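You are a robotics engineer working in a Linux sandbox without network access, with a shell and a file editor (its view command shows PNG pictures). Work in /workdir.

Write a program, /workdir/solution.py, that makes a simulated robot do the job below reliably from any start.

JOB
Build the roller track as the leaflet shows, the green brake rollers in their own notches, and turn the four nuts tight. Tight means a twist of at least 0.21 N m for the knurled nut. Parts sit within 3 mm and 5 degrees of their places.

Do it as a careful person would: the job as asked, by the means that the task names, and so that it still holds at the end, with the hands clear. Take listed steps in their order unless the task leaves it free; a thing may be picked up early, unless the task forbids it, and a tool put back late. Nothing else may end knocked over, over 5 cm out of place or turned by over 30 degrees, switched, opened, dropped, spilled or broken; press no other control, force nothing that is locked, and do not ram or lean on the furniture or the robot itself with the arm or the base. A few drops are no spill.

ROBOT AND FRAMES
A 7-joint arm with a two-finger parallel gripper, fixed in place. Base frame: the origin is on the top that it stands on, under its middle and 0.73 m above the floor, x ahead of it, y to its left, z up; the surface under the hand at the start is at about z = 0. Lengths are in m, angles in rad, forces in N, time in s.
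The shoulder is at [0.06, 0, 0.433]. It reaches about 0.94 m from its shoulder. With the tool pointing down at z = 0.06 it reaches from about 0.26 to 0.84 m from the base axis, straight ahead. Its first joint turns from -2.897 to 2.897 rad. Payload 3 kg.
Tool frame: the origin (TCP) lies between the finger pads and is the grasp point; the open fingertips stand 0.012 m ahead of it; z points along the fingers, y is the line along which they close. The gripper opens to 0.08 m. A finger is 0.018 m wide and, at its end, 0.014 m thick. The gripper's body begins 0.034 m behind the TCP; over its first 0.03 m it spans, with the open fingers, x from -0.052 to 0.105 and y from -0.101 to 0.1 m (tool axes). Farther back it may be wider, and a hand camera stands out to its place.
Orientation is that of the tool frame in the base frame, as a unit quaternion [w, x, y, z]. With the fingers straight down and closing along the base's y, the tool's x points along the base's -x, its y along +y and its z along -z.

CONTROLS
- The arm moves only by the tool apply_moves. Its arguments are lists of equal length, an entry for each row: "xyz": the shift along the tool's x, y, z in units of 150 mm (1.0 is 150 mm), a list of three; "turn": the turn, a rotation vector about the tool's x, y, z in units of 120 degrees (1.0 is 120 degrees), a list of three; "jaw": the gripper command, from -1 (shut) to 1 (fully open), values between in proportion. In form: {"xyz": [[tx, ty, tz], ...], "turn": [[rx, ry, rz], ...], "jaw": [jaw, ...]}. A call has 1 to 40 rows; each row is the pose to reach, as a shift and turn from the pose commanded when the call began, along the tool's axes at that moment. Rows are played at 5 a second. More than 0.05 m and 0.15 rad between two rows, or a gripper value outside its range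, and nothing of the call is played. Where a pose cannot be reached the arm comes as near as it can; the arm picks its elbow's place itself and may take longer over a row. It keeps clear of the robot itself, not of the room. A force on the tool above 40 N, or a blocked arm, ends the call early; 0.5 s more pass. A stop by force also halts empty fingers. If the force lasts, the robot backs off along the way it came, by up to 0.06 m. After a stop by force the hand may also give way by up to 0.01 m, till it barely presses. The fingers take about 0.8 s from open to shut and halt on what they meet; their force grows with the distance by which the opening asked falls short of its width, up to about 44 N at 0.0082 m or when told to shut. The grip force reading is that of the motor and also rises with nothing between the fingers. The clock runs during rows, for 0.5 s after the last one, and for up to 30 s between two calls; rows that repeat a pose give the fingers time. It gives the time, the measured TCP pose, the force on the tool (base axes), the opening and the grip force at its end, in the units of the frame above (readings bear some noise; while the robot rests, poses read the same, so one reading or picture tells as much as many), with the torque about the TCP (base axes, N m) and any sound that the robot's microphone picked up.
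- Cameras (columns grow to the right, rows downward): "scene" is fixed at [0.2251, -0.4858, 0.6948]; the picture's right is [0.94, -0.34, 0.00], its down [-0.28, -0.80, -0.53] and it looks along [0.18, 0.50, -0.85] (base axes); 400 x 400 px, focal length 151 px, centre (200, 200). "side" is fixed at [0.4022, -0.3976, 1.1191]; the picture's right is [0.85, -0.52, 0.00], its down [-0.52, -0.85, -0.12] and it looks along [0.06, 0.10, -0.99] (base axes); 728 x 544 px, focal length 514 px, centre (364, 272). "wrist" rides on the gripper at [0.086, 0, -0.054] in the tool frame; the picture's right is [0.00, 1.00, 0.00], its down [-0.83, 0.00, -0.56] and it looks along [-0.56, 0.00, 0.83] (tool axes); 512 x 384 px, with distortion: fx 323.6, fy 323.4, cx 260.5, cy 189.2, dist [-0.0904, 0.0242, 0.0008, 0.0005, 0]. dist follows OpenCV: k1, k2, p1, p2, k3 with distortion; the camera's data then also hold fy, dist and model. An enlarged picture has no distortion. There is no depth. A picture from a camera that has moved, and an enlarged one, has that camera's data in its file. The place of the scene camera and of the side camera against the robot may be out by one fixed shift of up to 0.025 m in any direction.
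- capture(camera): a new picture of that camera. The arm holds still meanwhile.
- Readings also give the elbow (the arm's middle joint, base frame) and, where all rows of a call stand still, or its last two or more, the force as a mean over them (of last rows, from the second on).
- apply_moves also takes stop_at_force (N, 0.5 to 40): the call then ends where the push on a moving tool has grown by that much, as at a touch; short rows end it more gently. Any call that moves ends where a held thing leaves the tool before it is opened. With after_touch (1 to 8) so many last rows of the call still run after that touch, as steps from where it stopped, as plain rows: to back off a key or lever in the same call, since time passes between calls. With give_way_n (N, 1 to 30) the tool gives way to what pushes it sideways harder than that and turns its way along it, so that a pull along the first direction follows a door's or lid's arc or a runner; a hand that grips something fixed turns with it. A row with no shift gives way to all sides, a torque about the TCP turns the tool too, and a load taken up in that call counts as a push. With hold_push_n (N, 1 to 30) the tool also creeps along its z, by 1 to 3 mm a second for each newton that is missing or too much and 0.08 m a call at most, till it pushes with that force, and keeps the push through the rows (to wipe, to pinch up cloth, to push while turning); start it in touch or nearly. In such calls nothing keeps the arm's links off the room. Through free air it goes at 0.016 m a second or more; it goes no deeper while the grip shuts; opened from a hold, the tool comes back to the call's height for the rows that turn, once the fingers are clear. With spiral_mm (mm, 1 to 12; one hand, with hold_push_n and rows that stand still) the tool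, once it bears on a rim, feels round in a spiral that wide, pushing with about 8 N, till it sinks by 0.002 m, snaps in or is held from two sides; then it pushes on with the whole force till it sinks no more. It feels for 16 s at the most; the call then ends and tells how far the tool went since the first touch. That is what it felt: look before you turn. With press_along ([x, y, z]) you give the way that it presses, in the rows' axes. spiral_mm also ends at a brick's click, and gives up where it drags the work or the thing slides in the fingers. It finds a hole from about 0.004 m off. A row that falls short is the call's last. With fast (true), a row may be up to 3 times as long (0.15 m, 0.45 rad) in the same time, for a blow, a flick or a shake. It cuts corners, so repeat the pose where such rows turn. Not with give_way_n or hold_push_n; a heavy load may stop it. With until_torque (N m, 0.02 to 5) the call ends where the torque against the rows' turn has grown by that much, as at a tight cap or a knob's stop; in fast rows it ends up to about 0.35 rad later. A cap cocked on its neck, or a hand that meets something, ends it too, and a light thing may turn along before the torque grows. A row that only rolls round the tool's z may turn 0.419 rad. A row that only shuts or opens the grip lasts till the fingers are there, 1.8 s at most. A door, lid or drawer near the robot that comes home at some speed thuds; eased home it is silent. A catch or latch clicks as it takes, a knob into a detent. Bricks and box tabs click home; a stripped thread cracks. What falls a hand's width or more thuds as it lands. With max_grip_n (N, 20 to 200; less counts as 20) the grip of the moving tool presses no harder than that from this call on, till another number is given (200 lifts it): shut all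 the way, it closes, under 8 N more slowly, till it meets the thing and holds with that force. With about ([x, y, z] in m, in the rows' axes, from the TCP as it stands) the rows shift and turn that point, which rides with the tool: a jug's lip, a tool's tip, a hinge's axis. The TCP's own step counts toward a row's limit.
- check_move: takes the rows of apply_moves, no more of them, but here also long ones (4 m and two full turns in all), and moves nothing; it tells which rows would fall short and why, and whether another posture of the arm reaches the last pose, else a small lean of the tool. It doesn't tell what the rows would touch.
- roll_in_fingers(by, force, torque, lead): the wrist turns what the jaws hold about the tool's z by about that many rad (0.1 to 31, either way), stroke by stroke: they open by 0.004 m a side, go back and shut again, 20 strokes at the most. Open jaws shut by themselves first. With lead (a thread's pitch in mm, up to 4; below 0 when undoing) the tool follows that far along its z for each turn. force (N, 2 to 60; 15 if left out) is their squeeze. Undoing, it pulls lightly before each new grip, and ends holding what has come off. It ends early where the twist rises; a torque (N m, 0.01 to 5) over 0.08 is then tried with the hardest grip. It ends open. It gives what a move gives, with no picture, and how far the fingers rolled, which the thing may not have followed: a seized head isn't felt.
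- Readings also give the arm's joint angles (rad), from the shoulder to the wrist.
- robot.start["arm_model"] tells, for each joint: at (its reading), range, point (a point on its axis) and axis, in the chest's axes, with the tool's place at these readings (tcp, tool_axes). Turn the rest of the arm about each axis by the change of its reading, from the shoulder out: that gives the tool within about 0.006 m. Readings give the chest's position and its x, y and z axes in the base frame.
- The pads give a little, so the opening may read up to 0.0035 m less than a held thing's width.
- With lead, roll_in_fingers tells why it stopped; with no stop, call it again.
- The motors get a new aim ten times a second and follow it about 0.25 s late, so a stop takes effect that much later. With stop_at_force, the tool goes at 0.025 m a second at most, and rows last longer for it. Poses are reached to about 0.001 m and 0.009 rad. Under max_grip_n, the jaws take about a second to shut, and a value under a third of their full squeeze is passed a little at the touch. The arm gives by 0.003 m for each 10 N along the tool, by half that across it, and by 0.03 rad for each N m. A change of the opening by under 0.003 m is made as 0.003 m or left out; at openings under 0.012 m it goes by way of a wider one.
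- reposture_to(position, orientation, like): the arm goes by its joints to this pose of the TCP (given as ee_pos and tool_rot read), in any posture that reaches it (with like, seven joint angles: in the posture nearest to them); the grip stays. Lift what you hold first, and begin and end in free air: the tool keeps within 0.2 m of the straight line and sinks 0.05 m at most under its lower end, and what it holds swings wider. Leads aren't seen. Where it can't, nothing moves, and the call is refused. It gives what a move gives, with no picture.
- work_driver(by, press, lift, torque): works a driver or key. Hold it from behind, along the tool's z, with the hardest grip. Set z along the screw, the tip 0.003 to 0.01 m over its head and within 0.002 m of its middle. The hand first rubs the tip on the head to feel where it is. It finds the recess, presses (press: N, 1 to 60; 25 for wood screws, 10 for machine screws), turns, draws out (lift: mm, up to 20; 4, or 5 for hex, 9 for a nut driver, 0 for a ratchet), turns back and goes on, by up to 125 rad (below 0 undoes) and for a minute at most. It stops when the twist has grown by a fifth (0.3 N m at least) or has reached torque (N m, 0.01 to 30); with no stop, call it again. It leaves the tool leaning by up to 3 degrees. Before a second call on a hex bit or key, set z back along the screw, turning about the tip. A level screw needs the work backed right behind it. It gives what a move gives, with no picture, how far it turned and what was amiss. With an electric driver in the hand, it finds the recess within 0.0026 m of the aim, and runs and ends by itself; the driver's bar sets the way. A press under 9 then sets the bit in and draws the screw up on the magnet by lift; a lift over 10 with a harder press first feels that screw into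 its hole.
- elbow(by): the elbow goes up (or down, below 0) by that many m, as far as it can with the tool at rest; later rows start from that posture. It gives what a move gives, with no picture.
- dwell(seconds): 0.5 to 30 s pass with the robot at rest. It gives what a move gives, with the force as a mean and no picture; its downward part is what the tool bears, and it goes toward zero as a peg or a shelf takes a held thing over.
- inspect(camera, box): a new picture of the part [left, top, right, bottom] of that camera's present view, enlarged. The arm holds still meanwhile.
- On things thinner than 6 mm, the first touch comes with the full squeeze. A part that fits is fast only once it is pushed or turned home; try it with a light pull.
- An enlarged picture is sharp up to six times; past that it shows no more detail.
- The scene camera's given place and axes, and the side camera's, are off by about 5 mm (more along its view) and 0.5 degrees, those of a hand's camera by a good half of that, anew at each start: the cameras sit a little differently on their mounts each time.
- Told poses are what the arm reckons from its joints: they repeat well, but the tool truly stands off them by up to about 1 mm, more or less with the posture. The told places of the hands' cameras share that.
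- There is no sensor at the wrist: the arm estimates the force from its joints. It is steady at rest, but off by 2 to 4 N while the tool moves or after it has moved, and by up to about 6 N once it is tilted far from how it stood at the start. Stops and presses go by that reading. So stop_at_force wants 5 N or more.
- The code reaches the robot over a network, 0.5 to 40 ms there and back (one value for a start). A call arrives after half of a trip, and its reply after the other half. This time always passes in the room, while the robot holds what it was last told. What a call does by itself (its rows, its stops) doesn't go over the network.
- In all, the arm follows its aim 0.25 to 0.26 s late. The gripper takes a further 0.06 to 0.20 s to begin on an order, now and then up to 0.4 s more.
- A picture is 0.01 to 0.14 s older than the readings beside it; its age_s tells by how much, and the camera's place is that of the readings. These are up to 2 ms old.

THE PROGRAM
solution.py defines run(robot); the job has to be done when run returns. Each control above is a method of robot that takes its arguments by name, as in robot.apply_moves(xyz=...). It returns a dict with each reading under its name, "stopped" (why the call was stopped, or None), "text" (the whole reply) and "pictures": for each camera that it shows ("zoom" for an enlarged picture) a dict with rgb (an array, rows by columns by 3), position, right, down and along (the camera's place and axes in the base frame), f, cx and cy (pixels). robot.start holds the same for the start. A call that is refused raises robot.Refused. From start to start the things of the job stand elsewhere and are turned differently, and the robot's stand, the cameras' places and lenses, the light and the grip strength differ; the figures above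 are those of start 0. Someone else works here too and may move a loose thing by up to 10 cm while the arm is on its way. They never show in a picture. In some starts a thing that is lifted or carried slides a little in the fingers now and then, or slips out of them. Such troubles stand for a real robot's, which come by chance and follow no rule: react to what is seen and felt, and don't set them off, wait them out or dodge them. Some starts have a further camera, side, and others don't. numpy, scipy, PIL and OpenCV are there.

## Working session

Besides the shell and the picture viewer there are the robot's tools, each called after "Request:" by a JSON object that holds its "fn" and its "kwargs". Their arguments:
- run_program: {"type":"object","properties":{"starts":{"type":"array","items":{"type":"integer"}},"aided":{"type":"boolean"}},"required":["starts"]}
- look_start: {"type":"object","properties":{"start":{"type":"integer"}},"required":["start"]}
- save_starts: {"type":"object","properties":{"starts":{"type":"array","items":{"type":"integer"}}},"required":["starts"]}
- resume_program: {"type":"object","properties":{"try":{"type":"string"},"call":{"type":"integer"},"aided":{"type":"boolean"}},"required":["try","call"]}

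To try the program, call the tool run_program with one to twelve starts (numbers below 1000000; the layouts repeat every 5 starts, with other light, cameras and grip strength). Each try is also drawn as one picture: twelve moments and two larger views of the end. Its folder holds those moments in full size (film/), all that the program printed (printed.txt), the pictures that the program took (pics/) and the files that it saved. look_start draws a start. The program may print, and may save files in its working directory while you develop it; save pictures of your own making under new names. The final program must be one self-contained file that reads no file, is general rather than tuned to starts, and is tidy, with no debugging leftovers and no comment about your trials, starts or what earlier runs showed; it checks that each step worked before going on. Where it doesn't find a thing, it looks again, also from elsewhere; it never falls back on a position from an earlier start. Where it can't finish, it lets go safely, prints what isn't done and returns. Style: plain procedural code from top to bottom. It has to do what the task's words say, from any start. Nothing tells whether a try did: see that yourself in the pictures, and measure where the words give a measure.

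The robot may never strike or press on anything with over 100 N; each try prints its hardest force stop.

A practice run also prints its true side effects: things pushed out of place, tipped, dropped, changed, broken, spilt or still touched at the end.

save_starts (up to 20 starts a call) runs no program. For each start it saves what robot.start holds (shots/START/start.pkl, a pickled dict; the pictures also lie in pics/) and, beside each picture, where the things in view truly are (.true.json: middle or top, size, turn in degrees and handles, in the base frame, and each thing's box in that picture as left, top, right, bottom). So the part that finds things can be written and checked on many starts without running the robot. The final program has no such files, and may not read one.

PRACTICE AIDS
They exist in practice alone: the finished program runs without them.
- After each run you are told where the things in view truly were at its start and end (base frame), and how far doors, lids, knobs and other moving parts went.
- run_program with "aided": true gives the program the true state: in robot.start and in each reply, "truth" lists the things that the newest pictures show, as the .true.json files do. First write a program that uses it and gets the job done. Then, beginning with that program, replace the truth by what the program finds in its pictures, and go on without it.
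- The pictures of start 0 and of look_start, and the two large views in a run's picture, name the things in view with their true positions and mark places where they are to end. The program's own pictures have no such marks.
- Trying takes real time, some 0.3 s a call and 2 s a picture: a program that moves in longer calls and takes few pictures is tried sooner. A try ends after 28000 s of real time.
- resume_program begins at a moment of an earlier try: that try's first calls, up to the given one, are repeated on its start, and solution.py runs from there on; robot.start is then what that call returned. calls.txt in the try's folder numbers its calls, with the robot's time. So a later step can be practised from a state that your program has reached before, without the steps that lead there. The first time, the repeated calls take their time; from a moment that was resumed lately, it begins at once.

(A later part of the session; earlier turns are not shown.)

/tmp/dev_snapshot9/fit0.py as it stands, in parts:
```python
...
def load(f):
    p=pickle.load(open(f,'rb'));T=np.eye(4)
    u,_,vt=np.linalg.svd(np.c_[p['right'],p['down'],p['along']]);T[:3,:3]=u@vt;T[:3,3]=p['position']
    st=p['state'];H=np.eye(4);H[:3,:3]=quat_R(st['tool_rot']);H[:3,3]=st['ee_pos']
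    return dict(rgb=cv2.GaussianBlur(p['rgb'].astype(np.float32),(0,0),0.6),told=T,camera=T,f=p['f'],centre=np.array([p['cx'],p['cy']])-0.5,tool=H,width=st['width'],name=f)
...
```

```bash
cd /workdir; sed -n 1,300p dev/p4_job.py
```

```text
# ---------------------------------------------------------------- finding things

# Views of the bench: the point looked at (along the frame and behind it), the distance and the tilt.
NEAR_VIEWS = [(0.33, -0.07, 0.4, 0.45), (0, -0.05, 0.45, 0.45), (-0.3, -0.05, 0.33, 0), (-0.46, -0.1, 0.33, 0)]
FAR_VIEWS = [(-0.37, -0.3, 0.42, 0.45), (0, -0.35, 0.42, 0.45), (0.25, -0.28, 0.4, 0.45), (0, 0.05, 0.3, 0.2)]


def look_at(robot, target, away, yaw, tilt=0.0):
    """A picture of a target, from as near to the place asked for as the leaflet and the arm's reach allow."""
    tool = viewpoint(target, away, yaw, tilt)
    while clearance(apply(tool, HAND), leaflet()) < 0.015:
        tool = pose(-0.005 * bench()[:3, 1]) @ tool
    travel(robot, within_reach(tool))
    untwist(robot)
    return look(robot)


def frames_in(view):
    return [raised(between(*guess), -0.02) for guess in guesses(view, FRAME, 0.02, [])]


def find_frame(robot):
    """Finds the frame and, from several sides of it, calibrates the hand camera."""
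    hints = [T[:3, 3] for T in frames_in(look(robot, 'scene'))]
    sweep = [np.array([np.cos(a), np.sin(a), 0]) * 0.55 for a in (-0.4, -1.0, 0.2, 0.8)]
    sides = ((0.08, 0.3, -2.3, 0.3), (-0.05, 0.24, -QUARTER, 0), (0.1, 0.22, 0, 0), (-0.11, 0.22, 0, 0))
    for place in hints + sweep:
        tool = within_reach(viewpoint(place, 0.45, QUARTER, 0.45))
        move(robot, *[raised(T, max(0.0, 0.38 - T[2, 3])) for T in (now['tool'], tool)])
        views = [look(robot)]
        for rough in frames_in(views[0]):
            now['frame'], agreement = fit(views[:1], FRAME, rough, (0.03, 0.03, 0.01, 0, 0, 0.1))
            if agreement < 0.5:
                continue
            now['ahead'] = heading(now['frame']) % np.pi - QUARTER
            now['ahead'] += np.pi if now['ahead'] < YAWS[1] - np.pi else 0
            for along, away, turn, tilt in sides:
                views.append(look_at(robot, on_bench(along, 0, 0.03), away, now['ahead'] + turn, tilt))
            flips = [level((*now['frame'][:2, 3], 0), heading(now['frame']) + turn) for turn in (0, np.pi)]
            best = max(flips, key=lambda T: calibrate(views, T)[1])
            now['frame'], agreement = calibrate(views, best)
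            if agreement > 0.8:
                return True
            now['mount'] = np.eye(4)
            break
    return False


def read_leaflet(robot):
    """The notches of the green rollers, counted from the end stop."""
    places = (0, 0.23, 0.42, 0), (0.15, 0.2, 0.36, 0.2), (-0.15, 0.2, 0.36, -0.2), (0.3, 0.3, 0.5, -0.5)
    for along, back, away, turn in places:
        view = look_at(robot, on_bench(along, back, 0.12), away, now['ahead'] + turn)
        for uv in drawings(view)[:4]:
            notches = read_drawing(look_closer(robot, view, uv))
            if notches:
                return notches
    return None


def survey(robot):
    """Looks over the bench for the loose parts; while rollers are missing, also closely round those seen."""
    for along, back, away, tilt in NEAR_VIEWS:
        take_stock(look_at(robot, on_bench(along, back), away, now['ahead'], tilt), [STEEL, GREEN, STOP, RAIL, NUT])
    for T in loose(GREEN) + loose(STEEL):
        if len(loose(GREEN) + loose(STEEL)) < len(NOTCHES):
            take_stock(overlook(robot, STEEL, T), [STEEL, GREEN])


def next_of(part):
    """The loose part to fetch next: from the frame outward, those near the robot late and fallen ones last."""
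    def rank(T):
        return not at_rest(part, T), distance(T, now['frame']) - 0.5 * norm(T[:2, 3] - SHOULDER[:2])
    return min(loose(part), key=rank)


def turned_for_hand(part, T, liked):
    """Of the poses that look the same for a part, the one that the hand takes best, facing near liked."""
    turns = [liked - heading(T)] if part is NUT else [0, np.pi]
    options = [T @ level((0, 0, 0), turn) for turn in turns]
    return min(options, key=lambda U: abs(heading(U) - liked) + (0 if YAWS[0] < heading(U) < YAWS[1] else 9))


def overlook(robot, part, T, side=None):
    """A picture of a whole part from above its near end and to one side of it."""
    liked = now['ahead'] - (0 if part is NUT else 0.7)
    T = level(T[:3, 3], liked if part is NUT else liked + (heading(T) - liked + QUARTER) % np.pi - QUARTER)
    if side is None:
        to_frame, to_robot = np.sign(apply(inv(T), [now['frame'][:3, 3], SHOULDER])[:, 1])
        side = -0.05 * to_frame if part is RAIL else 0.09 * to_frame if part is STOP else -0.04 * to_robot
    eye = apply(T, (-part['size'][0] / 2 - 0.045, side, max(0.18, 0.6 * part['size'][0])))
    return look_at(robot, eye, 0, np.clip(heading(T), *YAWS))


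def locate(robot, part, hint):
    """The pose of a part that lies near the hint as it was laid out, and a close picture of it."""
    for _ in range(3):
        view = overlook(robot, part, hint)
        forget(part, hint)
        known = loose(part)
        take_stock(view, [part])
        new = [T for T in loose(part) if not any(overlap(part, T, U) for U in known)]
        if not new:
            break
        found = min(new, key=lambda T: distance(T, hint))
        if distance(found, hint) < 0.025 and in_sight(view, ends(part, found)):
            forget(part, found)
            return found, [view]
        hint = found
    return None, None


def examine(robot, part, hint):
    """The pose of a part that may lie anyhow near the hint, and pictures of it from above and from both sides."""
    length = part['size'][0]
    for _ in range(3):
        views = [overlook(robot, part, hint, side * (0.055 + 0.1 * length)) for side in (-1, 0, 1)]
        found = detect_astray(views, part, hint, 0.05 + length / 4, 0.45)
        if not found:
            break
        end_shows = any(in_sight(view, end[None]) for view in views for end in ends(part, found[0]))
        if distance(found[0], hint) < 0.04 and end_shows:
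            return found[0], views
        hint = found[0]
    return None, None


def search(robot, part, hint):
    """Like examine, for a part that has fallen or been moved: looks round the hint, then all over the bench."""
    hint = level((*hint[:2, 3], np.median(part['heights'])))
    aims = [(hint[:3, 3], 0.28 + part['size'][0] / 2, now['ahead'] + turn, 0) for turn in (0, -1.2)]
    aims += [(on_bench(along, back), away, now['ahead'], tilt) for along, back, away, tilt in NEAR_VIEWS + FAR_VIEWS]
    for aim_at in aims:
        sightings = detect_astray([look_at(robot, *aim_at)], part, hint, 1.5, 0.35)[:3]
        for sighting in sorted(sightings, key=lambda T: distance(T, hint)):
            found, views = examine(robot, part, sighting)
            if found is not None:
                return found, views
    return None, None


# ---------------------------------------------------------------- picking up and setting down

def in_fingers(part, held):
    """A held part's pose in the tool's axes, centred and squared by the fingers."""
    axis = held[:3, 2] if part is NUT else held[:3, 0] * -np.sign(held[0, 0])
    pitch = np.arctan2(-axis[0], -axis[2]) if part is NUT else np.arctan2(axis[2], -axis[0])
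    return pose(held[:3, 3] * (1, 0, 1)) @ DOWN @ pose(turn=(0, pitch, 0))


def upright_tilt(held):
    """The hand's tilt that brings a held nut as near to upright as it can, and the nut's tilt then."""
    pitch = np.arctan2(-held[0, 2], -held[2, 2])
    tilt = np.clip(-pitch, -0.5, 0.8)
    return tilt, abs(pitch + tilt)


def nut_grips(T):
    """The ways to take a nut; steep ones reach in under the robot's stand, or turn a fallen nut over."""
    turns = np.radians(np.arange(0, 360, 5 if abs(T[2, 2]) > 0.95 else 180))
    tilts = both_ways(0.15, 0.3, 0.4, 0.5, 0.6) + [0.7, 0.8]
    for yaw, tilt in itertools.product(np.arctan2(T[1, 2], T[0, 2]) + turns, tilts):
        for short in (0.004, 0.008, 0.0105) if abs(tilt) > 0.2 else [0]:
            place = apply(level(T[:3, 3], yaw), (short * np.sign(tilt), 0, NUT['rise'] + 0.004 * abs(tilt)))
            tool = hand(place, yaw, tilt)
            yield 2 * abs(tilt) + 50 * short + 6 * max(0.3, upright_tilt(inv(tool) @ T)[1]), tool, NUT['size'][1]


def stop_grips(T):
    """The ways to take the end stop: by its faces, which the closing fingers turn square, or else by its edges."""
    for turn, tilt in itertools.product((0, np.pi), both_ways(0.15, 0.3)):
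        for lean in both_ways(0.2, 0.4, 0.55, 0.7, 0.8, 0.9):
            top = T @ level((0, 0, 0.0235), turn) @ pose(turn=(lean, 0, 0))
            tool = top @ hand((0, 0, 0.012 - 0.0095 * np.cos(lean)), 0, tilt)
            yield abs(lean) + 2 * abs(tilt) + 2 * (1 + tool[2, 2]), tool, STOP['size'][1] + 0.02 * abs(np.sin(lean))
        for shift in both_ways(0.02, 0.04):
            flat = T @ level((shift, 0, 0), turn) @ pose(turn=(QUARTER, 0, 0))
            for face in (flat, flat @ pose(turn=(0, np.pi, 0))):
                yield 3 + 2 * abs(tilt) + 3 * abs(shift), face @ hand((0, 0, 0.0093), 0, tilt), 0.066


def long_grips(part, T):
    """The ways to take a rail, also off its middle, or a roller, also at a slant."""
    leans, tilts, shifts, lifts = [0], [0], both_ways(0.02, 0.036, 0.05, 0.07), (0, 0.003)
    if is_roller(part):
        leans, tilts = both_ways(0.12, 0.25, 0.38, 0.46, 0.54), both_ways(0.12, 0.2, 0.28)
        shifts, lifts = [0], (0, 0.004, 0.0065)
    for turn, lean, tilt, shift, lift in itertools.product((0, np.pi), leans, tilts, shifts, lifts):
        tool = T @ level((shift, 0, lift), turn) @ pose(turn=(lean, 0, 0)) @ hand((0, 0, part['rise']), 0, tilt)
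        yield abs(lean) + 2 * abs(tilt) + 3 * abs(shift) + 7000 * lift ** 2, tool, part['size'][1]


def grips(part, T):
    return nut_grips(T) if part is NUT else stop_grips(T) if part is STOP else long_grips(part, T)


def room_for(tool, opening, around):
    """How far the hand stays from these obstacles."""
    around = near(tool, around, 0.15) + BENCH_TOP
    fingers = dots(finger_solids(opening), 0.008)
    return min(clearance(apply(tool, HAND), around) - 0.002, clearance(apply(tool, fingers), around))


def park(robot):
    """Goes up in front of the frame, where the arm's joints are far from their ends."""
    travel(robot, within_reach(hand(on_bench(0, -0.12, 0.25), now['ahead'] - QUARTER)))


def handiest(robot, options, around):
    """Of (cost, tool's pose, width) options, the best that has room and can be reached, and the opening for it."""
    options = [option for option in options if YAWS[0] < facing(option[1]) < YAWS[1] and option[1][2, 2] < -0.6]
    ranked, rooms = [], {}
    for k, (cost, tool, width) in enumerate(options):
        cost += strain(tool) + 0.05 * abs(facing(tool) - now['ahead'] + 0.4)
        for spare, room in [*itertools.product((0.012, 0.007, 0.004), (0.002, 0)), (0.004, -0.003)]:
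            ranked.append((cost + 0.0006 / spare - 60 * room, k, width + spare, room))
    for _ in range(2):
        refused = set()
        for _, k, opening, room in sorted(ranked):
            tool = options[k][1]
            if k in refused or len(refused) > 150:
                continue
            if (k, opening) not in rooms:
                rooms[k, opening] = room_for(tool, opening, around + STAND)
            if rooms[k, opening] > room:
                if reachable(robot, backed(tool, 0.035), tool):
                    return tool, opening
                refused.add(k)
        if refused:
            park(robot)
    return None, None


def drag_clear(robot, part, T):
    """Presses the shut fingers on a part that cannot be gripped, and drags it a little toward open ground."""
    body, around = apply(T, dots(part['solids'], 0.01)), obstacles()
    top = T[:3, 3] + (0, 0, np.ptp(part['solids'][0], axis=0).min() / 2 + 0.012)
    turns = np.arange(0, 2 * np.pi, np.pi / 8)
    options = [(abs(tilt), hand(top, heading(T) + turn, tilt), 0) for turn in turns for tilt in both_ways(0.3, 0.6)]
    goal = handiest(robot, options, around)[0]
    ways = [apply(level((0, 0, 0), heading(T) + turn), (0.016 if part is NUT else 0.03, 0, 0)) for turn in turns]
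    paths = [np.vstack([body + way / 2, body + way]) for way in ways]
    way = ways[np.argmax([np.minimum(gaps(path, around + STAND).min(0), 0.02).mean() for path in paths])]
    jaws(robot, 0)
    if goal is not None and travel(robot, raised(goal, 0.035)):
        lower(robot, goal[2, 3] - 0.006, step=0.003)
        move(robot, *[now['tool']] * 4, pose(way) @ now['tool'], step=0.003, **pressing_down(8))
        move(robot, over(now['tool']), step=0.015)


def pick(robot, part, expected, views):
    """Takes a located part, after a last look from just above it; tells whether the fingers have it."""
    around = obstacles()
    goal, opening = handiest(robot, grips(part, expected), around)
    if goal is None:
        if not nest_round(part, expected):
            drag_clear(robot, part, expected)
        return False
    hover = next((by for by in (0.035, 0.05) if room_for(backed(goal, by), 0.08, around) > 0.002), 0.07)
    if not travel(robot, backed(goal, hover)):
        return False
    if span(goal) > 0.68:
        note(robot.elbow(by=0.1))
    view = look(robot)
    if at_rest(part, expected) and not hidden(view['camera'][:3, 3], expected[None, :3, 3], around).any():
        start = level((*expected[:2, 3], part['rest']), heading(expected))
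        T, agreement = fit([view], part, start, np.multiply(part['play'], (1, 1, 0, 1, 0, 1)), around, 0.006)
    else:
        T, agreement = fit(views + [view], part, expected, part['stray'], around, 0.004)
        T = supported(part, T)
    if agreement < (0.35 if distance(T, expected) < 0.004 else 0.6):
        return False
    goal = pose(T[:3, 3] - expected[:3, 3]) @ goal if part is NUT else T @ inv(expected) @ goal
    jaws(robot, opening)
    settle(robot, backed(goal, 0.03))
    deeper = max(0.0, (inv(goal) @ T)[2, 3] - part['rise']) if is_roller(part) else 0.0
    move(robot, backed(goal, -deeper), step=0.004, stop_at_force=9)
    blocked = distance(now['tool'], backed(goal, -deeper)) > 0.004 + deeper
    if not blocked:
        jaws(robot, 0)
        held = inv(now['tool']) @ T
        now['held'] = dict(part=part, pose=held if now['width'] > 0.05 else in_fingers(part, held))
        if holding():
            move(robot, raised(now['tool'], 0.012), backed(raised(now['tool'], 0.012), 0.02))
        if holding():
            return True
        now['held'] = None
        jaws(robot, max(opening, now['width'] + 0.006))
    move(robot, backed(now['tool'], hover))
    if blocked and not nest_round(part, T):
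        drag_clear(robot, part, T)
    return False


def let_go(robot):
    """Opens the fingers just enough, and draws them straight out."""
    part = now['held']['part']
    jaws(robot, max(part['size'][1], now['width']) + (0.004 if is_roller(part) else 0.009))
```

```bash
cd /workdir; sed -n 301,600p dev/p4_job.py; cat dev/dbg.py
```

```text
    now['held'] = None
    move(robot, backed(now['tool'], 0.03), step=0.015)
    jaws(robot, 0.08)


def resting_places():
    """The ways to set the held part down: into an empty nest, or upright on the free bench where the rails lay.

    The end stop, if held by its edges, is laid on the last two rollers, its top edge standing out for a finger.
    """
    part, held, width = now['held']['part'], now['held']['pose'], now['width']
    if width > 0.05:
        flat = now['frame'] @ level((NOTCHES[-1] + 0.009, 0, 0.053)) @ pose(turn=(0, -QUARTER, 0))
        yield from ((0, flat @ level((0, 0, 0), side * QUARTER) @ inv(held), width) for side in SIDES)
        return
    body, around = dots(part['solids'], 0.01), obstacles()
    turns = np.arange(0, 2 * np.pi, np.pi / 4 if part is NUT else np.pi)
    for kind, T in now['nests'] + now['loose']:
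        T, usable = level((*T[:2, 3], kind['rest']), heading(T)), at_rest(kind, T)
        empty = not any(overlap(part, T, U) for U in loose(kind))
        if usable and empty and part['nest'] and kind['size'] == part['size']:
            yield from ((0, T @ level((0, 0, 0), turn) @ inv(held), width) for turn in turns)
        if usable and kind is RAIL:
            for along, across, turn in itertools.product(both_ways(0.06, 0.12), both_ways(0.03, 0.06), turns):
                tool = hand(apply(T, (along, across, 0)), heading(T) + turn, upright_tilt(held)[0])
                tool = raised(tool, -apply(tool @ held, np.vstack(part['solids']))[:, 2].min())
                if clearance(apply(tool @ held, body), around) > 0.03:
                    yield 1 + abs(np.sin(turn)) + abs(norm(tool[:2, 3]) - 0.55) + 4 * abs(across), tool, width


def set_down(robot):
    """Sets the held part down where it can be gripped anew, and tells where it is left."""
    part = now['held']['part']
    goal = handiest(robot, resting_places(), obstacles())[0]
    if goal is None:
        goal = raised(now['tool'], -now['tool'][2, 3])
    elif travel(robot, raised(goal, part['entry'] + 0.01)) and holding():
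        settle(robot, raised(goal, part['entry'] + 0.01))
    if holding():
        lower(robot, goal[2, 3] - 0.003, step=0.002)
    place = now['tool'] @ now['held']['pose']
    let_go(robot)
    return place


def roll_over(robot):
    """Rolls the rail under the hand over one edge, with a fingertip pressed on its top near that edge."""
    jaws(robot, 0.045)
    edge = level((*now['tool'][:2, 3], 0), facing(now['tool'])) @ pose((0, 0.009, 0))
    tips = [apply(edge @ pose(turn=(-turn, 0, 0)), (0, -0.0035, 0.02)) for turn in np.linspace(0, 1.2, 13)]
    arc = [hand(tip, heading(edge)) @ pose((0, -now['width'] / 2, -0.01)) for tip in tips]
    if settle(robot, raised(arc[0], 0.008)):
        move(robot, *arc, step=0.002)
    jaws(robot, 0.06)
    move(robot, raised(now['tool'], 0.04), step=0.015)


# ---------------------------------------------------------------- putting in

def see_held(view):
    """Measures how the held part has slid or swung in the fingers."""
    part = now['held']['part']
    expected = now['tool'] @ now['held']['pose']
    for sunk, pitch in itertools.product((0, 0.01), both_ways(0.15, 0.3)):
        T, agreement = fit([view], part, raised(expected, -sunk) @ pose(turn=(0, pitch, 0)), part['slide'], slack=0.008)
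        if agreement > 0.55:
            shift, turn = difference(expected, T)
            if max(norm(shift), 0.06 * norm(turn)) > part['blur']:
                now['held']['pose'] = inv(now['tool']) @ T
            return


def aim(view, seat):
    """The tool's pose that puts the held part into its seat, by a picture of both."""
    see_held(view)
    held = now['held']
    in_front = obstacles()[len(FRAME['solids']):] + blocks(now['tool'] @ held['pose'], held['part']['solids'])
    frame, agreement = fit([view], FRAME, now['frame'], (0.0002, 0.0002, 0, 0, 0, 0.0003), in_front, 0.002)
    return (frame if agreement > 0.6 else now['frame']) @ seat @ inv(held['pose'])


def feel_in(robot, part, height):
    """Presses lightly and feels round for the seat; a rail with one end on its stud swings about that end."""
    if part is not RAIL or now['tool'][2, 3] > height + 0.025:
        move(robot, now['tool'], now['tool'], spiral_mm=3 if part is RAIL else 6, **pressing_down(12))
    if part is RAIL and holding() and now['tool'][2, 3] > height + part['drop']:
        see_held(look(robot))
        holes = apply(now['tool'] @ now['held']['pose'], [mark.mean(0) for mark, _ in part['marks']])
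        pivot = holes[holes[:, 2].argmin()]
        turns = np.repeat([1, 2, 1, 0, -1, -2, -1, 0], 3) * 0.009
        move(robot, *[level(pivot, turn) @ pose(-pivot) @ now['tool'] for turn in turns], **pressing_down(12))


def insert(robot, seat):
    """Carries the held part to a seat, given in the frame's axes, and lowers it in."""
    part = now['held']['part']
    liked = now['ahead'] - (QUARTER if part is RAIL else 0)
    seat = inv(now['frame']) @ turned_for_hand(part, now['frame'] @ seat, liked)
    for _ in range(3 if part is RAIL else 2):
        if not travel(robot, within_reach(over(now['frame'] @ seat @ inv(now['held']['pose'])))) or not holding():
            return False
        goal = aim(look(robot), seat)
        above = raised(goal, part['entry'] + 0.004)
        if not move(robot, above, step=0.005, stop_at_force=15) and settle(robot, above):
            lower(robot, goal[2, 3] - part['drop'] - 0.002)
            if holding() and now['tool'][2, 3] > goal[2, 3] + part['drop']:
                feel_in(robot, part, goal[2, 3])
            off = now['tool'][:3, 3] - goal[:3, 3]
            square = part is NUT or abs(facing(now['tool']) - facing(goal)) < 0.025
            if holding() and abs(off[2]) < part['drop'] and norm(off[:2]) < 0.006 and square:
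                return True
        if not holding():
            return False
        caught = move(robot, raised(now['tool'], above[2, 3] - now['tool'][2, 3]), step=0.004, stop_at_force=20)
        if caught and part is NUT:
            return holding()
    return False


def sits_right(robot, part, seat):
    """Checks in a picture, and failing that from farther off, that a part lies in its seat."""
    goal = now['frame'] @ seat
    along = 0 if part is RAIL else 0.003
    play = (0.0005, 0.0005, 0.005, 0, 0, 0) if part is NUT else (along, 0.003, 0.003, 0, 0.03, 0.03)
    others = [block for block in obstacles() if part is not NUT or clearance(goal[None, :3, 3], [block]) > 0]
    for afar in (part is STOP, True):
        view = overlook(robot, part, goal) if afar else look(robot)
        T, agreement = fit([view], dict(part, tint=None) if part is NUT else part, goal, play, others, 0.003)
        shift, turn = difference(goal, T)
        if agreement > 0.5 and np.abs(shift).max() < (0.0025 if part is NUT else 0.004) and norm(turn) < 0.05:
            return True
    return False


def stroke_at(seat):
    """The hand's headings at both ends of a stroke; beside the end stop the fingers have room to one side only."""
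    along, across = seat[:2, 3]
    if along < 0:
        return now['ahead'] + SWING, now['ahead'] - SWING
    middle = now['ahead'] - np.sign(across) * (SWING / 2 + 0.05)
    return middle + SWING / 2, middle - SWING / 2


def spin(robot, stroke):
    """One quick stroke with a light grip, for a nut that still runs freely."""
    turns = np.linspace(0, stroke, 2 + int(stroke / 0.4)).tolist()
    rows = [(turn, 0.023) for turn in turns + turns[-1:]] + [(turn, 0.036) for turn in turns[::-1] + turns[:1]]
    note(robot.apply_moves(xyz=[[0, 0, 0]] * len(rows), jaw=[jaw_for(opening) for _, opening in rows],
                           turn=[[0, 0, turn / np.radians(120)] for turn, _ in rows]))


def wring(robot):
    """Turns the gripped nut in small steps and lets go of it; gives the greatest twist that it took."""
    twists = []
    for _ in range(15):
        move(robot, now['tool'] @ pose(turn=(0, 0, SWING / 15)))
        twists.append(now['reply']['torque'][2])
    jaws(robot, 0.036)
    return np.convolve(twists, np.ones(3) / 3, 'valid').max() - now['reply']['torque'][2]


def centred(robot, goal):
    """Brings the open fingers back round the nut for the next stroke."""
    move(robot, goal)
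    if distance(now['tool'], goal) > 0.002:
        settle(robot, goal)
    return distance(now['tool'], goal) < 0.004


def tighten(robot, seat):
    """Runs a nut down its stud, then wrings it with the full grip till the twist is well past what is asked.

    Tells whether the fingers found a nut there, and the twist reached.
    """
    first, last = stroke_at(seat)
    start = hand(apply(now['frame'] @ seat, (0, 0, 0.008)), first)
    now['held'], there, twist = None, True, 0.0
    jaws(robot, 0.036)
    for turns in [THREAD / PITCH] + [0.5] * 8:
        for _ in np.arange(0, 2 * np.pi * turns, first - last):
            if centred(robot, start):
                spin(robot, first - last)
        if centred(robot, start) and settle(robot, start):
            jaws(robot, 0)
            there = now['width'] > 0.02
            twist = max(twist, wring(robot)) if there else 0.0
        if not there or twist > 1.5 * TIGHT:
            break
    jaws(robot, 0.036)
    move(robot, raised(now['tool'], 0.03), step=0.015)
    jaws(robot, 0.08)
    return there, twist


def find(robot, part, lost):
    """The pose of the part to fetch, and pictures of it: the one that was lost at a place, or else the next."""
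    found, views = search(robot, part, lost) if lost is not None else (None, None)
    if found is not None:
        return found, views
    hint = now['frame']
    for _ in range(6):
        if found is None and loose(part):
            hint = next_of(part)
            found, views = locate(robot, part, hint)
    if found is None and lost is None:
        found, views = search(robot, part, hint)
    if found is not None and at_rest(part, found):
        now['nests'].append((part, found))
    return found, views


def install(robot, part, seat):
    """Fetches a part of this kind and fits it; what is lost on the way is looked for and fetched again."""
    goal, lost = now['frame'] @ seat, None
    for attempt in range(12):
        now['held'] = None
        jaws(robot, 0.08)
        lost, views = find(robot, part, lost)
        if lost is None:
            return False
        if not pick(robot, part, lost, views):
            if attempt % 4 == 3:
                now['loose'].append((part, lost))
                lost = None
            continue
        on_side = part is RAIL and now['width'] < 0.0184
        steep = part is NUT and now['held']['pose'][2, 2] > -0.98
        flat = now['width'] > 0.05
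        if on_side or steep or flat or not insert(robot, raised(seat, THREAD if part is NUT else 0)):
            lost = set_down(robot) if holding() else now['tool'] @ now['held']['pose']
            if on_side and lost[2, 3] < 0.013:
                roll_over(robot)
            continue
        lost = goal
        if part is NUT:
            there, twist = tighten(robot, seat)
            if there:
                if twist < TIGHT or not sits_right(robot, part, seat):
                    now['faults'].append('tightening a nut')
                now['placed'].append((part, goal))
                return True
        else:
            let_go(robot)
            if sits_right(robot, part, seat):
                now['placed'].append((part, goal))
                return True
    return False


# ---------------------------------------------------------------- the job

def steps(greens):
    """The leaflet's steps, each a list of parts with their seats in the frame's axes."""
    order = range(8) if max(greens) >= 3 else range(7, -1, -1)
    rollers = [(GREEN if k in greens else STEEL, level((NOTCHES[k], 0, 0.036), QUARTER)) for k in order]
    stop = [(STOP, level((SLOT, 0, 0.049), QUARTER))]
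    rails = [(RAIL, level((0, s * 0.081, WALL_TOP + 0.009))) for s in SIDES]
    rails.sort(key=lambda rail: -(inv(bench()) @ now['frame'] @ rail[1])[1, 3])
    nuts = [(NUT, level((x, y, 0.071))) for x, y in STUDS]
    return [rollers, stop, rails, nuts]


def build(robot):
    """Does the job, and tells what is left undone. A part that can't be fitted is tried again at its step's end."""
    if not find_frame(robot):
        return ['everything, as the frame was not found']
    greens = read_leaflet(robot)
    if greens is None:
        return ['everything, as the leaflet could not be read']
    survey(robot)
    undone = []
    for step in steps(greens):
        for _ in range(0 if undone else 2):
            step = [(part, seat) for part, seat in step if not install(robot, part, seat)]
        undone += [part['name'] for part, _ in step]
    park(robot)
    return undone + now['faults']


def run(robot):
    note(robot.start)
    now['shapes'] = {camera: shot['rgb'].shape[:2] for camera, shot in robot.start['pictures'].items()}
    try:
        undone = build(robot)
    except robot.Refused as refusal:
        undone = [f'all that follows a refused call ({refusal})']
        if holding():
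            set_down(robot)
    print('Not done: ' + ', '.join(undone) if undone else 'The track is built and its nuts are tight.')


# ================================================================ DEV ONLY
import pickle, base64, time, traceback
np.set_printoptions(precision=4, suppress=True, linewidth=170)
PARTS = {p['name']: p for p in (STEEL, GREEN, STOP, RAIL, NUT)}
D = dict(n=0, calls=0, clock=0, truth={}, log=open('log.txt', 'w'), depth=0, t0=time.time())
def desc(T): return None if T is None else np.r_[T[:3,3]*1e3,np.degrees(Rotation.from_matrix(T[:3,:3]).as_euler('ZYX'))].round(1).tolist()
def log(*a): print(f"[{D['calls']:4d} {D['clock']:6.1f}]", ' ' * D['depth'], *a, file=D['log'], flush=True)
def freeze(o):
    if isinstance(o, dict):
        if 'solids' in o: return ('PART', o['name'])
        return {k: freeze(v) for k, v in o.items() if k != 'reply'}
    if isinstance(o, (list, tuple)): return type(o)(freeze(v) for v in o)
    return o
def thaw(o):
    if isinstance(o, tuple) and len(o) == 2 and isinstance(o[0], str) and o[0] == 'PART': return PARTS[o[1]]
    if isinstance(o, dict): return {k: thaw(v) for k, v in o.items()}
    if isinstance(o, (list, tuple)): return type(o)(thaw(v) for v in o)
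    return o
def brief(o):
    if isinstance(o, np.ndarray): return str(desc(o)) if o.shape == (4, 4) else str(o.round(4).tolist()) if o.size < 8 else 'arr'
    if isinstance(o, dict): return o['name'] if 'solids' in o else f"view{o.get('n')}" if 'tone' in o else 'dict'
    if isinstance(o, (list, tuple)): return '(' + ', '.join(brief(v) for v in o[:8]) + ')'
    if isinstance(o, (float, np.floating)): return f'{o:.4g}'
    return '' if isinstance(o, Spy) else str(o)
class Spy:
    def __init__(s, robot): s.r = robot; s.start = robot.start; s.Refused = robot.Refused
    def __getattr__(s, name):
        def call(**kw):
            try: r = getattr(s.r, name)(**kw)
            except s.Refused as e: log('REFUSED', name, str(e)[:200]); raise
            D['calls'] += 1
            if name == 'check_move' and 'short' in r['text']: log('check', len(kw['xyz']), r['text'][:400].replace('\n', ' '))
            if 'left the tool' in str(r.get('stopped')): print(D['calls'], 'DROP', now['held'] and now['held']['part']['name'], r['ee_pos'])
            D['calls'] += 0; D['clock'] = r.get('clock', D['clock']); D['reply'] = r
            if 'joint angles' in r and abs(r['joint angles'][4]) > D.get('j5', (0,))[0]: D['j5'] = (abs(r['joint angles'][4]), D['calls'])
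            if r.get('truth') is not None: D['truth'] = r['truth']
            if name in ('apply_moves', 'roll_in_fingers', 'reposture_to', 'dwell', 'elbow'):
                opts = {k: v for k, v in kw.items() if k not in ('xyz', 'turn', 'jaw')}
                snd = [l for l in r['text'].split('\n') if 'sound' in l.lower() or 'heard' in l.lower()]
                w, x, y, z = r['tool_rot']; T = pose(r['ee_pos'], Rotation.from_quat([x, y, z, w]).as_rotvec())
                log('.', name[:5], len(kw.get('xyz', [])), opts or '', desc(T @ DOWN), 'w', r['width'], 'F', r['ft_force'], 'M', r['torque'][2], 'G', r['gripper_force'], 'q', np.round(r['joint angles'], 1).tolist() if len(kw.get('xyz', [])) > 4 or name != 'apply_moves' else '', r['stopped'] or '', r.get('fingers rolled', ''), *snd)
            return r
        return call
_as_view = as_view
def as_view(shot, camera):
    v = _as_view(shot, camera); D['n'] += 1; v['n'] = D['n']
    if now['held'] and D['truth']:
        H = now['tool'] @ now['held']['pose']
        t = min(D['truth'], key=lambda t: norm(np.array(t['centre']) - H[:3, 3]))
        log('truth held', t['name'], 'minus belief', ((np.array(t['centre']) - H[:3, 3]) * 1e3).round(1).tolist(), 'yaw', t['yaw'], 'tilt', t.get('tilt'))
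    T = now['tool']; x, y, z, w = Rotation.from_matrix(T[:3, :3]).as_quat()
    pickle.dump(dict(shot, state=dict(ee_pos=T[:3, 3], tool_rot=[w, x, y, z], width=now['width']), truth=D['truth'], which=camera, now=freeze(now)), open(f"v{D['n']:03d}.pkl", 'wb'))
    log('view', D['n'], camera)
    return v
def trace(name):
    f = globals().get(name)
    if f is None: return
    def g(*a, **k):
        loud = name not in QUIET
        if name == 'install': pickle.dump(freeze(now), open(f"s{D['calls']:04d}.state", 'wb'))
        if loud: log(name, brief(a))
        D['depth'] += 1
        try: r = f(*a, **k)
        finally: D['depth'] -= 1
        if name == 'take_stock': log('stock', brief(a), [(p['name'][:5], [int(round(v)) for v in desc(T)[:4]]) for p, T in now['loose'] if p in a[1]] if False else '; '.join(f"{p['name'][:5]} {[int(round(v)) for v in desc(T)[:4]]}" for p, T in now['loose'] if any(p is q for q in a[1])))
        elif name == 'fit':
            if D.get('stack', [''])[-1] not in ('detect', 'see_held', 'detect_astray'): log('fit', brief(a[:3]), '->', brief(r))
        elif name == 'see_held': log('held', desc(now['tool'] @ now['held']['pose']), 'in', desc(DOWN @ now['held']['pose']))
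        elif name == 'handiest': log('handiest', r[0] is not None and desc(r[0] @ DOWN), r[1])
        elif name != 'detect': log('<-', name, brief(r))
        if name in SHOW and r is False: D['bad'] = D.get('bad', 0) + 1
        if D.get('bad', 0) > globals().get('MAXBAD', 40): D['bad'] = 0; raise RuntimeError('too many failures')
        if name in SHOW and not (r is True or r is np.True_ or (name == 'tighten' and r[1] > .315) or name == 'read_leaflet'): print(f"{D['calls']} {name} {brief(a)[3:45]} -> {brief(r)[:30]}")
        return r
    def h(*a, **k):
        st = D.setdefault('stack', [''])
        if name == 'fit': return g(*a, **k)
        st.append(name)
        try: return g(*a, **k)
        finally: st.pop()
    globals()[name] = h
QUIET = ('fit', 'take_stock', 'detect', 'calibrate', 'see_held', 'aim', 'settle', 'read_drawing', 'handiest')
SHOW = ('search', 'set_down', 'feel_in', 'find_frame', 'read_leaflet', 'install', 'pick', 'insert', 'tighten', 'sits_right')
for _n in 'find_frame read_leaflet read_drawing calibrate survey locate search examine detect_astray pick handiest aim insert feel_in set_down sits_right wring tighten install fit take_stock detect see_held'.split(): trace(_n)
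_run = run
def run(robot):
    spy = Spy(robot)
    try:
        if 'trial' in globals(): trial(spy)
        else: _run(spy)
    except Exception:
        traceback.print_exc(file=D['log']); print(traceback.format_exc().strip().split('\n')[-1][:200])
    print('clock', D['clock'], 'calls', D['calls'], 'views', D['n'], 'real', round(time.time() - D['t0']), 'j5', D.get('j5'))
    D['log'].flush()
def begin(robot):
    note(robot.start); now['shapes'] = dict(wrist=(384, 512), scene=(400, 400))
    if 'STATE' in globals():
        now.update(thaw(pickle.loads(base64.b64decode(STATE)))); note(robot.start)
```

```bash
cd /workdir; ls runs/057_start55 | head -20; ./lg 057_start55 370 420 230 | head -70
```

```text
calls.txt
film
film.png
log.txt
pics
printed.txt
s0027.state
s0047.state
s0107.state
s0127.state
s0146.state
s0241.state
s0259.state
s0279.state
s0300.state
s0321.state
s0340.state
s0359.state
s0564.state
s0651.state
[ 370 434.2] . apply 10 [129.0,-337.1,106.5,70.6,0.1,0.2] w 0.0 F [-0.8,-0.4,-0.5] M -0.04 G 28.6 q [-1.5,0.4,-0.0,2.8,-0.7,-0.0,-2.1] stopped in row 4: the held thing left the tool; the commanded pose is now the measured one 
[ 370 434.2] <- insert False
[ 371 435.7] . apply 1 [129.5,-337.3,106.5,70.7,-0.0,0.3] w 0.0799 F [-0.9,-0.4,-0.3] M -0.01 G 0.1
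[ 371 435.7] search (,nut,[128.9,-337.3,99.3,70.6,-0.0,0.2])
[ 372 437.4] . apply 6 [128.4,-415.8,222.6,90.2,0.1,0.1] w 0.0799 F [-0.6,0.1,-0.8] M -0.12 G 0.0 q [-2.1,0.1,0.7,2.7,-0.1,0.4,-2.9] 
[ 373 439.3] . repos 0 {'position': [0.1284,-0.4158,0.2226],'orientation': [0.001,0.708,-0.706,0.0],'like': [-1.4259999999999997,np.float64(0.05134949504732873),0,2.662,-0.099,0.429,-2.908]} [128.4,-415.6,222.5,90.0,0.2,0.1] w 0.0
[ 374 439.3] view 70 wrist
[ 374 439.3] detect_astray ((view70),nut,[128.9,-337.3,33.0,0.0,0.0,0.0],1.5,0.35)
[ 374 439.3] <- detect_astray ([75.5,-399.0,14.0,-176.1,87.7,176.1])
[ 374 439.3] examine (,nut,[75.5,-399.0,14.0,-176.1,87.7,176.1])
[ 375 442.1] . apply 5 [132.8,-371.5,140.0,90.0,-0.2,-0.1] w 0.0799 F [-0.6,-0.1,0.2] M 0.04 G 0.2 q [-1.4,0.3,0.0,2.8,-0.0,0.1,-2.9] 
[ 376 442.1] view 71 wrist
[ 377 443.5] . apply 4 [75.8,-372.0,139.9,90.2,0.2,0.2] w 0.0799 F [0.0,0.3,-0.6] M 0.0 G 0.0
[ 378 443.5] view 72 wrist
[ 379 444.9] . apply 4 [17.4,-372.7,139.9,89.8,-0.2,-0.2] w 0.0799 F [0.9,0.0,-0.9] M 0.03 G 0.0
[ 380 444.9] view 73 wrist
[ 380 444.9] detect_astray ((view71,view72,view73),nut,[75.5,-399.0,14.0,-176.1,87.7,176.1],0.057,0.45)
[ 380 444.9] <- detect_astray ([77.3,-401.8,13.4,7.1,89.3,0.7])
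[ 380 444.9] <- examine ([77.3,-401.8,13.4,7.1,89.3,0.7],(view71,view72,view73))
[ 380 444.9] <- search ([77.3,-401.8,13.4,7.1,89.3,0.7],(view71,view72,view73))
[ 380 444.9] pick (,nut,[77.3,-401.8,13.4,7.1,89.3,0.7],(view71,view72,view73))
[ 381 444.9] handiest [81.2,-401.3,23.6,6.4,45.8,0.0] 0.04
[ 382 455.0] . apply 16 [106.1,-398.8,47.7,6.5,46.0,-0.2] w 0.0799 F [-0.5,0.4,1.6] M -0.05 G 0.0 q [0.0,1.3,-0.8,2.4,0.7,0.5,-1.5] 
[ 383 455.0] view 74 wrist
[ 383 455.0] fit ((view71,view72,view73,view74),nut,[77.3,-401.8,13.4,7.1,89.3,0.7]) -> ([77.6,-401.8,13.6,-172.6,88.9,179.2],0.7784)
[ 384 456.2] . apply 1 [106.4,-397.9,48.1,6.5,45.7,-0.2] w 0.0401 F [-0.4,0.3,1.1] M -0.07 G 0.1
[ 385 456.9] . apply 1 [102.8,-398.8,44.0,6.0,45.8,-0.2] w 0.0401 F [-1.3,0.7,1.4] M -0.02 G 0.0
[ 386 458.5] . apply 8 s9 [94.6,-400.8,36.1,5.9,45.6,-0.4] w 0.0401 F [-1.5,0.1,0.6] M -0.11 G 0.1 q [0.0,1.3,-0.8,2.4,0.8,0.5,-1.5] stopped in row 6: the arm was blocked (forearm on something outside); the commanded pose is now t
[ 387 459.2] . apply 1 [118.3,-397.7,60.4,5.9,45.6,-0.4] w 0.0401 F [-1.9,0.7,0.8] M -0.12 G 0.2
[ 388 459.2] handiest [77.6,-401.8,32.0,74.9,0.0,0.0] 0.012
[ 389 460.4] . apply 1 [119.4,-398.4,60.3,5.9,45.6,-0.4] w 0.0 F [-2.1,0.2,0.8] M -0.16 G 28.8
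[ 390 463.9] . apply 15 [77.8,-401.6,67.2,75.0,0.2,-0.0] w 0.0 F [-0.9,-0.2,-0.9] M 0.1 G 28.7 q [-1.5,0.6,0.0,2.6,0.3,-0.0,-3.1] 
[ 391 466.6] . apply 14 s9 [78.0,-402.0,38.0,75.0,0.2,-0.0] w 0.0 F [0.3,0.3,-0.8] M -0.16 G 0.0 q [-1.5,0.7,0.0,2.5,0.3,-0.1,-3.0] stopped in row 12: the force on the tool passed its limit at 40 N (the readings are from after the
[ 392 468.5] . apply 10 {'hold_push_n': 8,'press_along': [-0.0028047516734483243,0.0003680986504384406,0.9999959989277127]} [77.1,-402.0,38.2,75.0,0.0,-0.0] w 0.0 F [0.3,0.4,0.6] M 0.05 G 0.0 q [-1.5,0.7,0.0,2.5,0.3,-0.1,-3.0] sto
[ 393 470.0] . apply 5 [76.9,-401.5,106.7,75.0,0.2,-0.0] w 0.0 F [-0.7,0.0,-0.5] M -0.07 G 0.0 q [-1.4,0.4,-0.0,2.6,0.2,0.1,-3.0] 
[ 393 470.0] <- pick False
[ 394 471.5] . apply 1 [76.8,-401.4,106.7,75.0,0.2,-0.0] w 0.0799 F [-0.7,-0.1,-0.4] M -0.07 G 0.1
[ 394 471.5] search (,nut,[77.3,-401.8,13.4,7.1,89.3,0.7])
[ 395 473.2] . apply 6 [76.7,-481.6,222.4,90.0,-0.1,-0.1] w 0.0799 F [-0.4,0.6,0.1] M -0.15 G 0.0 q [-1.4,0.2,-0.1,2.5,0.1,0.5,-3.1] 
[ 396 473.2] view 75 wrist
[ 396 473.2] detect_astray ((view75),nut,[77.3,-401.8,33.0,0.0,0.0,0.0],1.5,0.35)
[ 396 473.2] <- detect_astray ([76.7,-397.3,13.6,5.9,87.9,-0.9])
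[ 396 473.2] examine (,nut,[76.7,-397.3,13.6,5.9,87.9,-0.9])
[ 397 476.4] . apply 7 [134.8,-370.1,139.5,90.0,0.0,0.0] w 0.0799 F [0.3,0.2,0.5] M 0.03 G 0.0 q [-1.3,0.3,-0.0,2.8,0.1,0.1,-3.0] 
[ 398 476.4] view 76 wrist
[ 399 477.7] . apply 4 [76.2,-370.5,139.4,90.0,0.0,-0.2] w 0.0799 F [-0.9,-0.9,0.0] M -0.06 G 0.0
[ 400 477.7] view 77 wrist
[ 401 479.1] . apply 4 [19.1,-370.4,140.1,90.0,0.0,-0.2] w 0.0799 F [-0.4,-0.4,0.4] M 0.03 G 0.0
[ 402 479.1] view 78 wrist
[ 402 479.1] detect_astray ((view76,view77,view78),nut,[76.7,-397.3,13.6,5.9,87.9,-0.9],0.057,0.45)
[ 402 479.1] <- detect_astray ([76.7,-401.7,13.6,3.1,88.8,-3.1])
[ 402 479.1] <- examine ([76.7,-401.7,13.6,3.1,88.8,-3.1],(view76,view77,view78))
[ 402 479.1] <- search ([76.7,-401.7,13.6,3.1,88.8,-3.1],(view76,view77,view78))
[ 402 479.1] pick (,nut,[76.7,-401.7,13.6,3.1,88.8,-3.1],(view76,view77,view78))
[ 403 479.1] handiest [80.7,-401.3,23.4,6.3,40.1,0.0] 0.04
[ 404 490.0] . apply 15 [102.1,-398.4,49.3,5.9,40.6,-0.1] w 0.0799 F [-1.4,-0.2,1.5] M -0.02 G 0.0 q [-0.0,1.2,-0.8,2.4,0.8,0.4,-1.6] 
[ 405 490.0] view 79 wrist
[ 405 490.0] fit ((view76,view77,view78,view79),nut,[76.7,-401.7,13.6,3.1,88.8,-3.1]) -> ([76.8,-401.8,13.3,-164.9,89.5,-171.7],0.7887)
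[ 406 491.3] . apply 1 [102.1,-398.4,49.6,5.9,40.5,-0.1] w 0.0401 F [-1.3,-0.4,1.3] M -0.07 G 0.1
[ 407 492.1] . apply 1 [100.1,-399.2,46.2,6.5,39.9,0.2] w 0.0401 F [-1.2,-0.4,1.5] M -0.01 G 0.0
[ 408 494.2] . apply 8 s9 [81.0,-401.8,23.0,6.7,40.1,0.2] w 0.0401 F [-0.9,0.3,1.6] M 0.0 G 0.1 q [-0.1,1.3,-0.8,2.4,0.9,0.4,-1.7] 
[ 409 495.3] . apply 1 [81.0,-401.7,22.9,6.6,40.0,0.3] w 0.0252 F [-0.8,0.4,1.6] M 0.0 G 37.3
[ 410 496.2] . apply 2 [94.2,-400.1,49.7,6.5,40.1,0.2] w 0.0252 F [-0.6,0.4,-0.5] M -0.11 G 36.4
[ 410 496.2] <- pick True
[ 410 496.2] set_down ()
[ 411 496.2] handiest [330.9,-404.2,18.5,5.6,-28.6,0.0] 0.0372
[ 412 499.9] . apply 14 [330.5,-405.1,35.0,5.7,-28.6,-0.0] w 0.0252 F [0.6,0.4,-1.1] M 0.16 G 37.0 q [-0.6,0.8,-0.4,2.2,1.8,0.7,-2.6] 
[ 413 500.6] . apply 1 [330.7,-404.0,34.0,5.7,-28.5,-0.0] w 0.0252 F [0.8,0.6,-1.5] M 0.08 G 37.0
[ 414 503.4] . apply 10 s9 [330.7,-404.3,18.8,5.7,-28.5,0.1] w 0.0252 F [0.0,1.1,0.2] M 0.12 G 37.1 q [-0.6,0.8,-0.4,2.2,1.8,0.7,-2.6] stopped in row 10: TOUCH
[ 415 504.4] . apply 1 [330.7,-404.2,18.7,5.7,-28.5,0.1] w 0.0372 F [0.6,0.8,-0.5] M 0.11 G 0.1
```

```bash
cd /workdir; grep -l "blocked" runs/05[3-7]*/log.txt | head -30; grep -h "blocked" runs/05[3-7]*/log.txt | cut -c1-260 | head -30; python3 - <<'E'
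import json,glob
f=sorted(glob.glob('shots/*/pics/*scene*.true.json')+glob.glob('shots/*/*scene*.true.json'))[0]
print(f)
d=json.load(open(f))
for t in (d if isinstance(d,list) else d.get('things',d)):
    print({k:v for k,v in t.items() if k!='box'})
E
```

```text
runs/057_start55/log.txt
[ 386  458.5]    . apply 8 {'stop_at_force': 9} [94.6, -400.8, 36.1, 5.9, 45.6, -0.4] w 0.0401 F [-1.5, 0.1, 0.6] M -0.11 G 0.1 q [0.0, 1.3, -0.8, 2.4, 0.8, 0.5, -1.5] stopped in row 6: the arm was blocked (forearm on something outside); the commanded pose is 
shots/0/pics/000_scene.true.json
{'name': 'steel roller', 'centre': [0.213, -0.208, 0.026], 'size': [0.026, 0.162, 0.026], 'yaw': 0.0, 'tilt': 0, 'foot_top_z': [0.013, 0.039]}
{'name': 'steel roller', 'centre': [0.783, -0.208, 0.026], 'size': [0.026, 0.162, 0.026], 'yaw': 0.0, 'tilt': 0, 'foot_top_z': [0.013, 0.039]}
{'name': 'steel roller', 'centre': [0.121, -0.208, 0.026], 'size': [0.026, 0.162, 0.026], 'yaw': 0.0, 'tilt': 0, 'foot_top_z': [0.013, 0.039]}
{'name': 'green brake roller', 'centre': [0.829, -0.208, 0.026], 'size': [0.026, 0.162, 0.026], 'yaw': 0.0, 'tilt': 0, 'foot_top_z': [0.013, 0.039]}
{'name': 'steel roller', 'centre': [0.737, -0.208, 0.026], 'size': [0.026, 0.162, 0.026], 'yaw': 0.0, 'tilt': 0, 'foot_top_z': [0.013, 0.039]}
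{'name': 'steel roller', 'centre': [0.075, -0.208, 0.026], 'size': [0.026, 0.162, 0.026], 'yaw': 0.0, 'tilt': 0, 'foot_top_z': [0.013, 0.039]}
{'name': 'green brake roller', 'centre': [0.875, -0.208, 0.026], 'size': [0.026, 0.162, 0.026], 'yaw': 0.0, 'tilt': 0, 'foot_top_z': [0.013, 0.039]}
{'name': 'steel roller', 'centre': [0.167, -0.208, 0.026], 'size': [0.026, 0.162, 0.026], 'yaw': 0.0, 'tilt': 0, 'foot_top_z': [0.013, 0.039]}
{'name': 'end stop', 'centre': [-0.045, -0.25, 0.038], 'size': [0.008, 0.163, 0.066], 'yaw': 0.0, 'tilt': 0, 'foot_top_z': [0.005, 0.071]}
{'name': 'guide rail', 'centre': [0.331, -0.405, 0.009], 'size': [0.4, 0.02, 0.018], 'yaw': 6.0, 'tilt': 0, 'foot_top_z': [0.0, 0.018]}
{'name': 'guide rail', 'centre': [0.637, -0.343, 0.009], 'size': [0.4, 0.02, 0.018], 'yaw': -1.0, 'tilt': 0, 'foot_top_z': [0.0, 0.018]}
{'name': 'knurled nut', 'centre': [-0.02, -0.379, 0.009], 'size': [0.028, 0.028, 0.017], 'yaw': -91.0, 'tilt': 0, 'foot_top_z': [0.0, 0.017]}
{'name': 'knurled nut', 'centre': [0.08, -0.354, 0.009], 'size': [0.028, 0.028, 0.017], 'yaw': -57.0, 'tilt': 0, 'foot_top_z': [0.0, 0.017]}
{'name': 'knurled nut', 'centre': [0.024, -0.289, 0.009], 'size': [0.028, 0.028, 0.017], 'yaw': -117.0, 'tilt': 0, 'foot_top_z': [0.0, 0.017]}
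{'name': 'knurled nut', 'centre': [0.006, -0.226, 0.009], 'size': [0.028, 0.028, 0.017], 'yaw': -89.0, 'tilt': 0, 'foot_top_z': [0.0, 0.017]}
{'name': 'track leaflet', 'centre': [0.439, 0.022, 0.133], 'size': [0.42, 0.193, 0.265], 'yaw': -1.0, 'tilt': 0, 'foot_top_z': [0.0, 0.265]}
```

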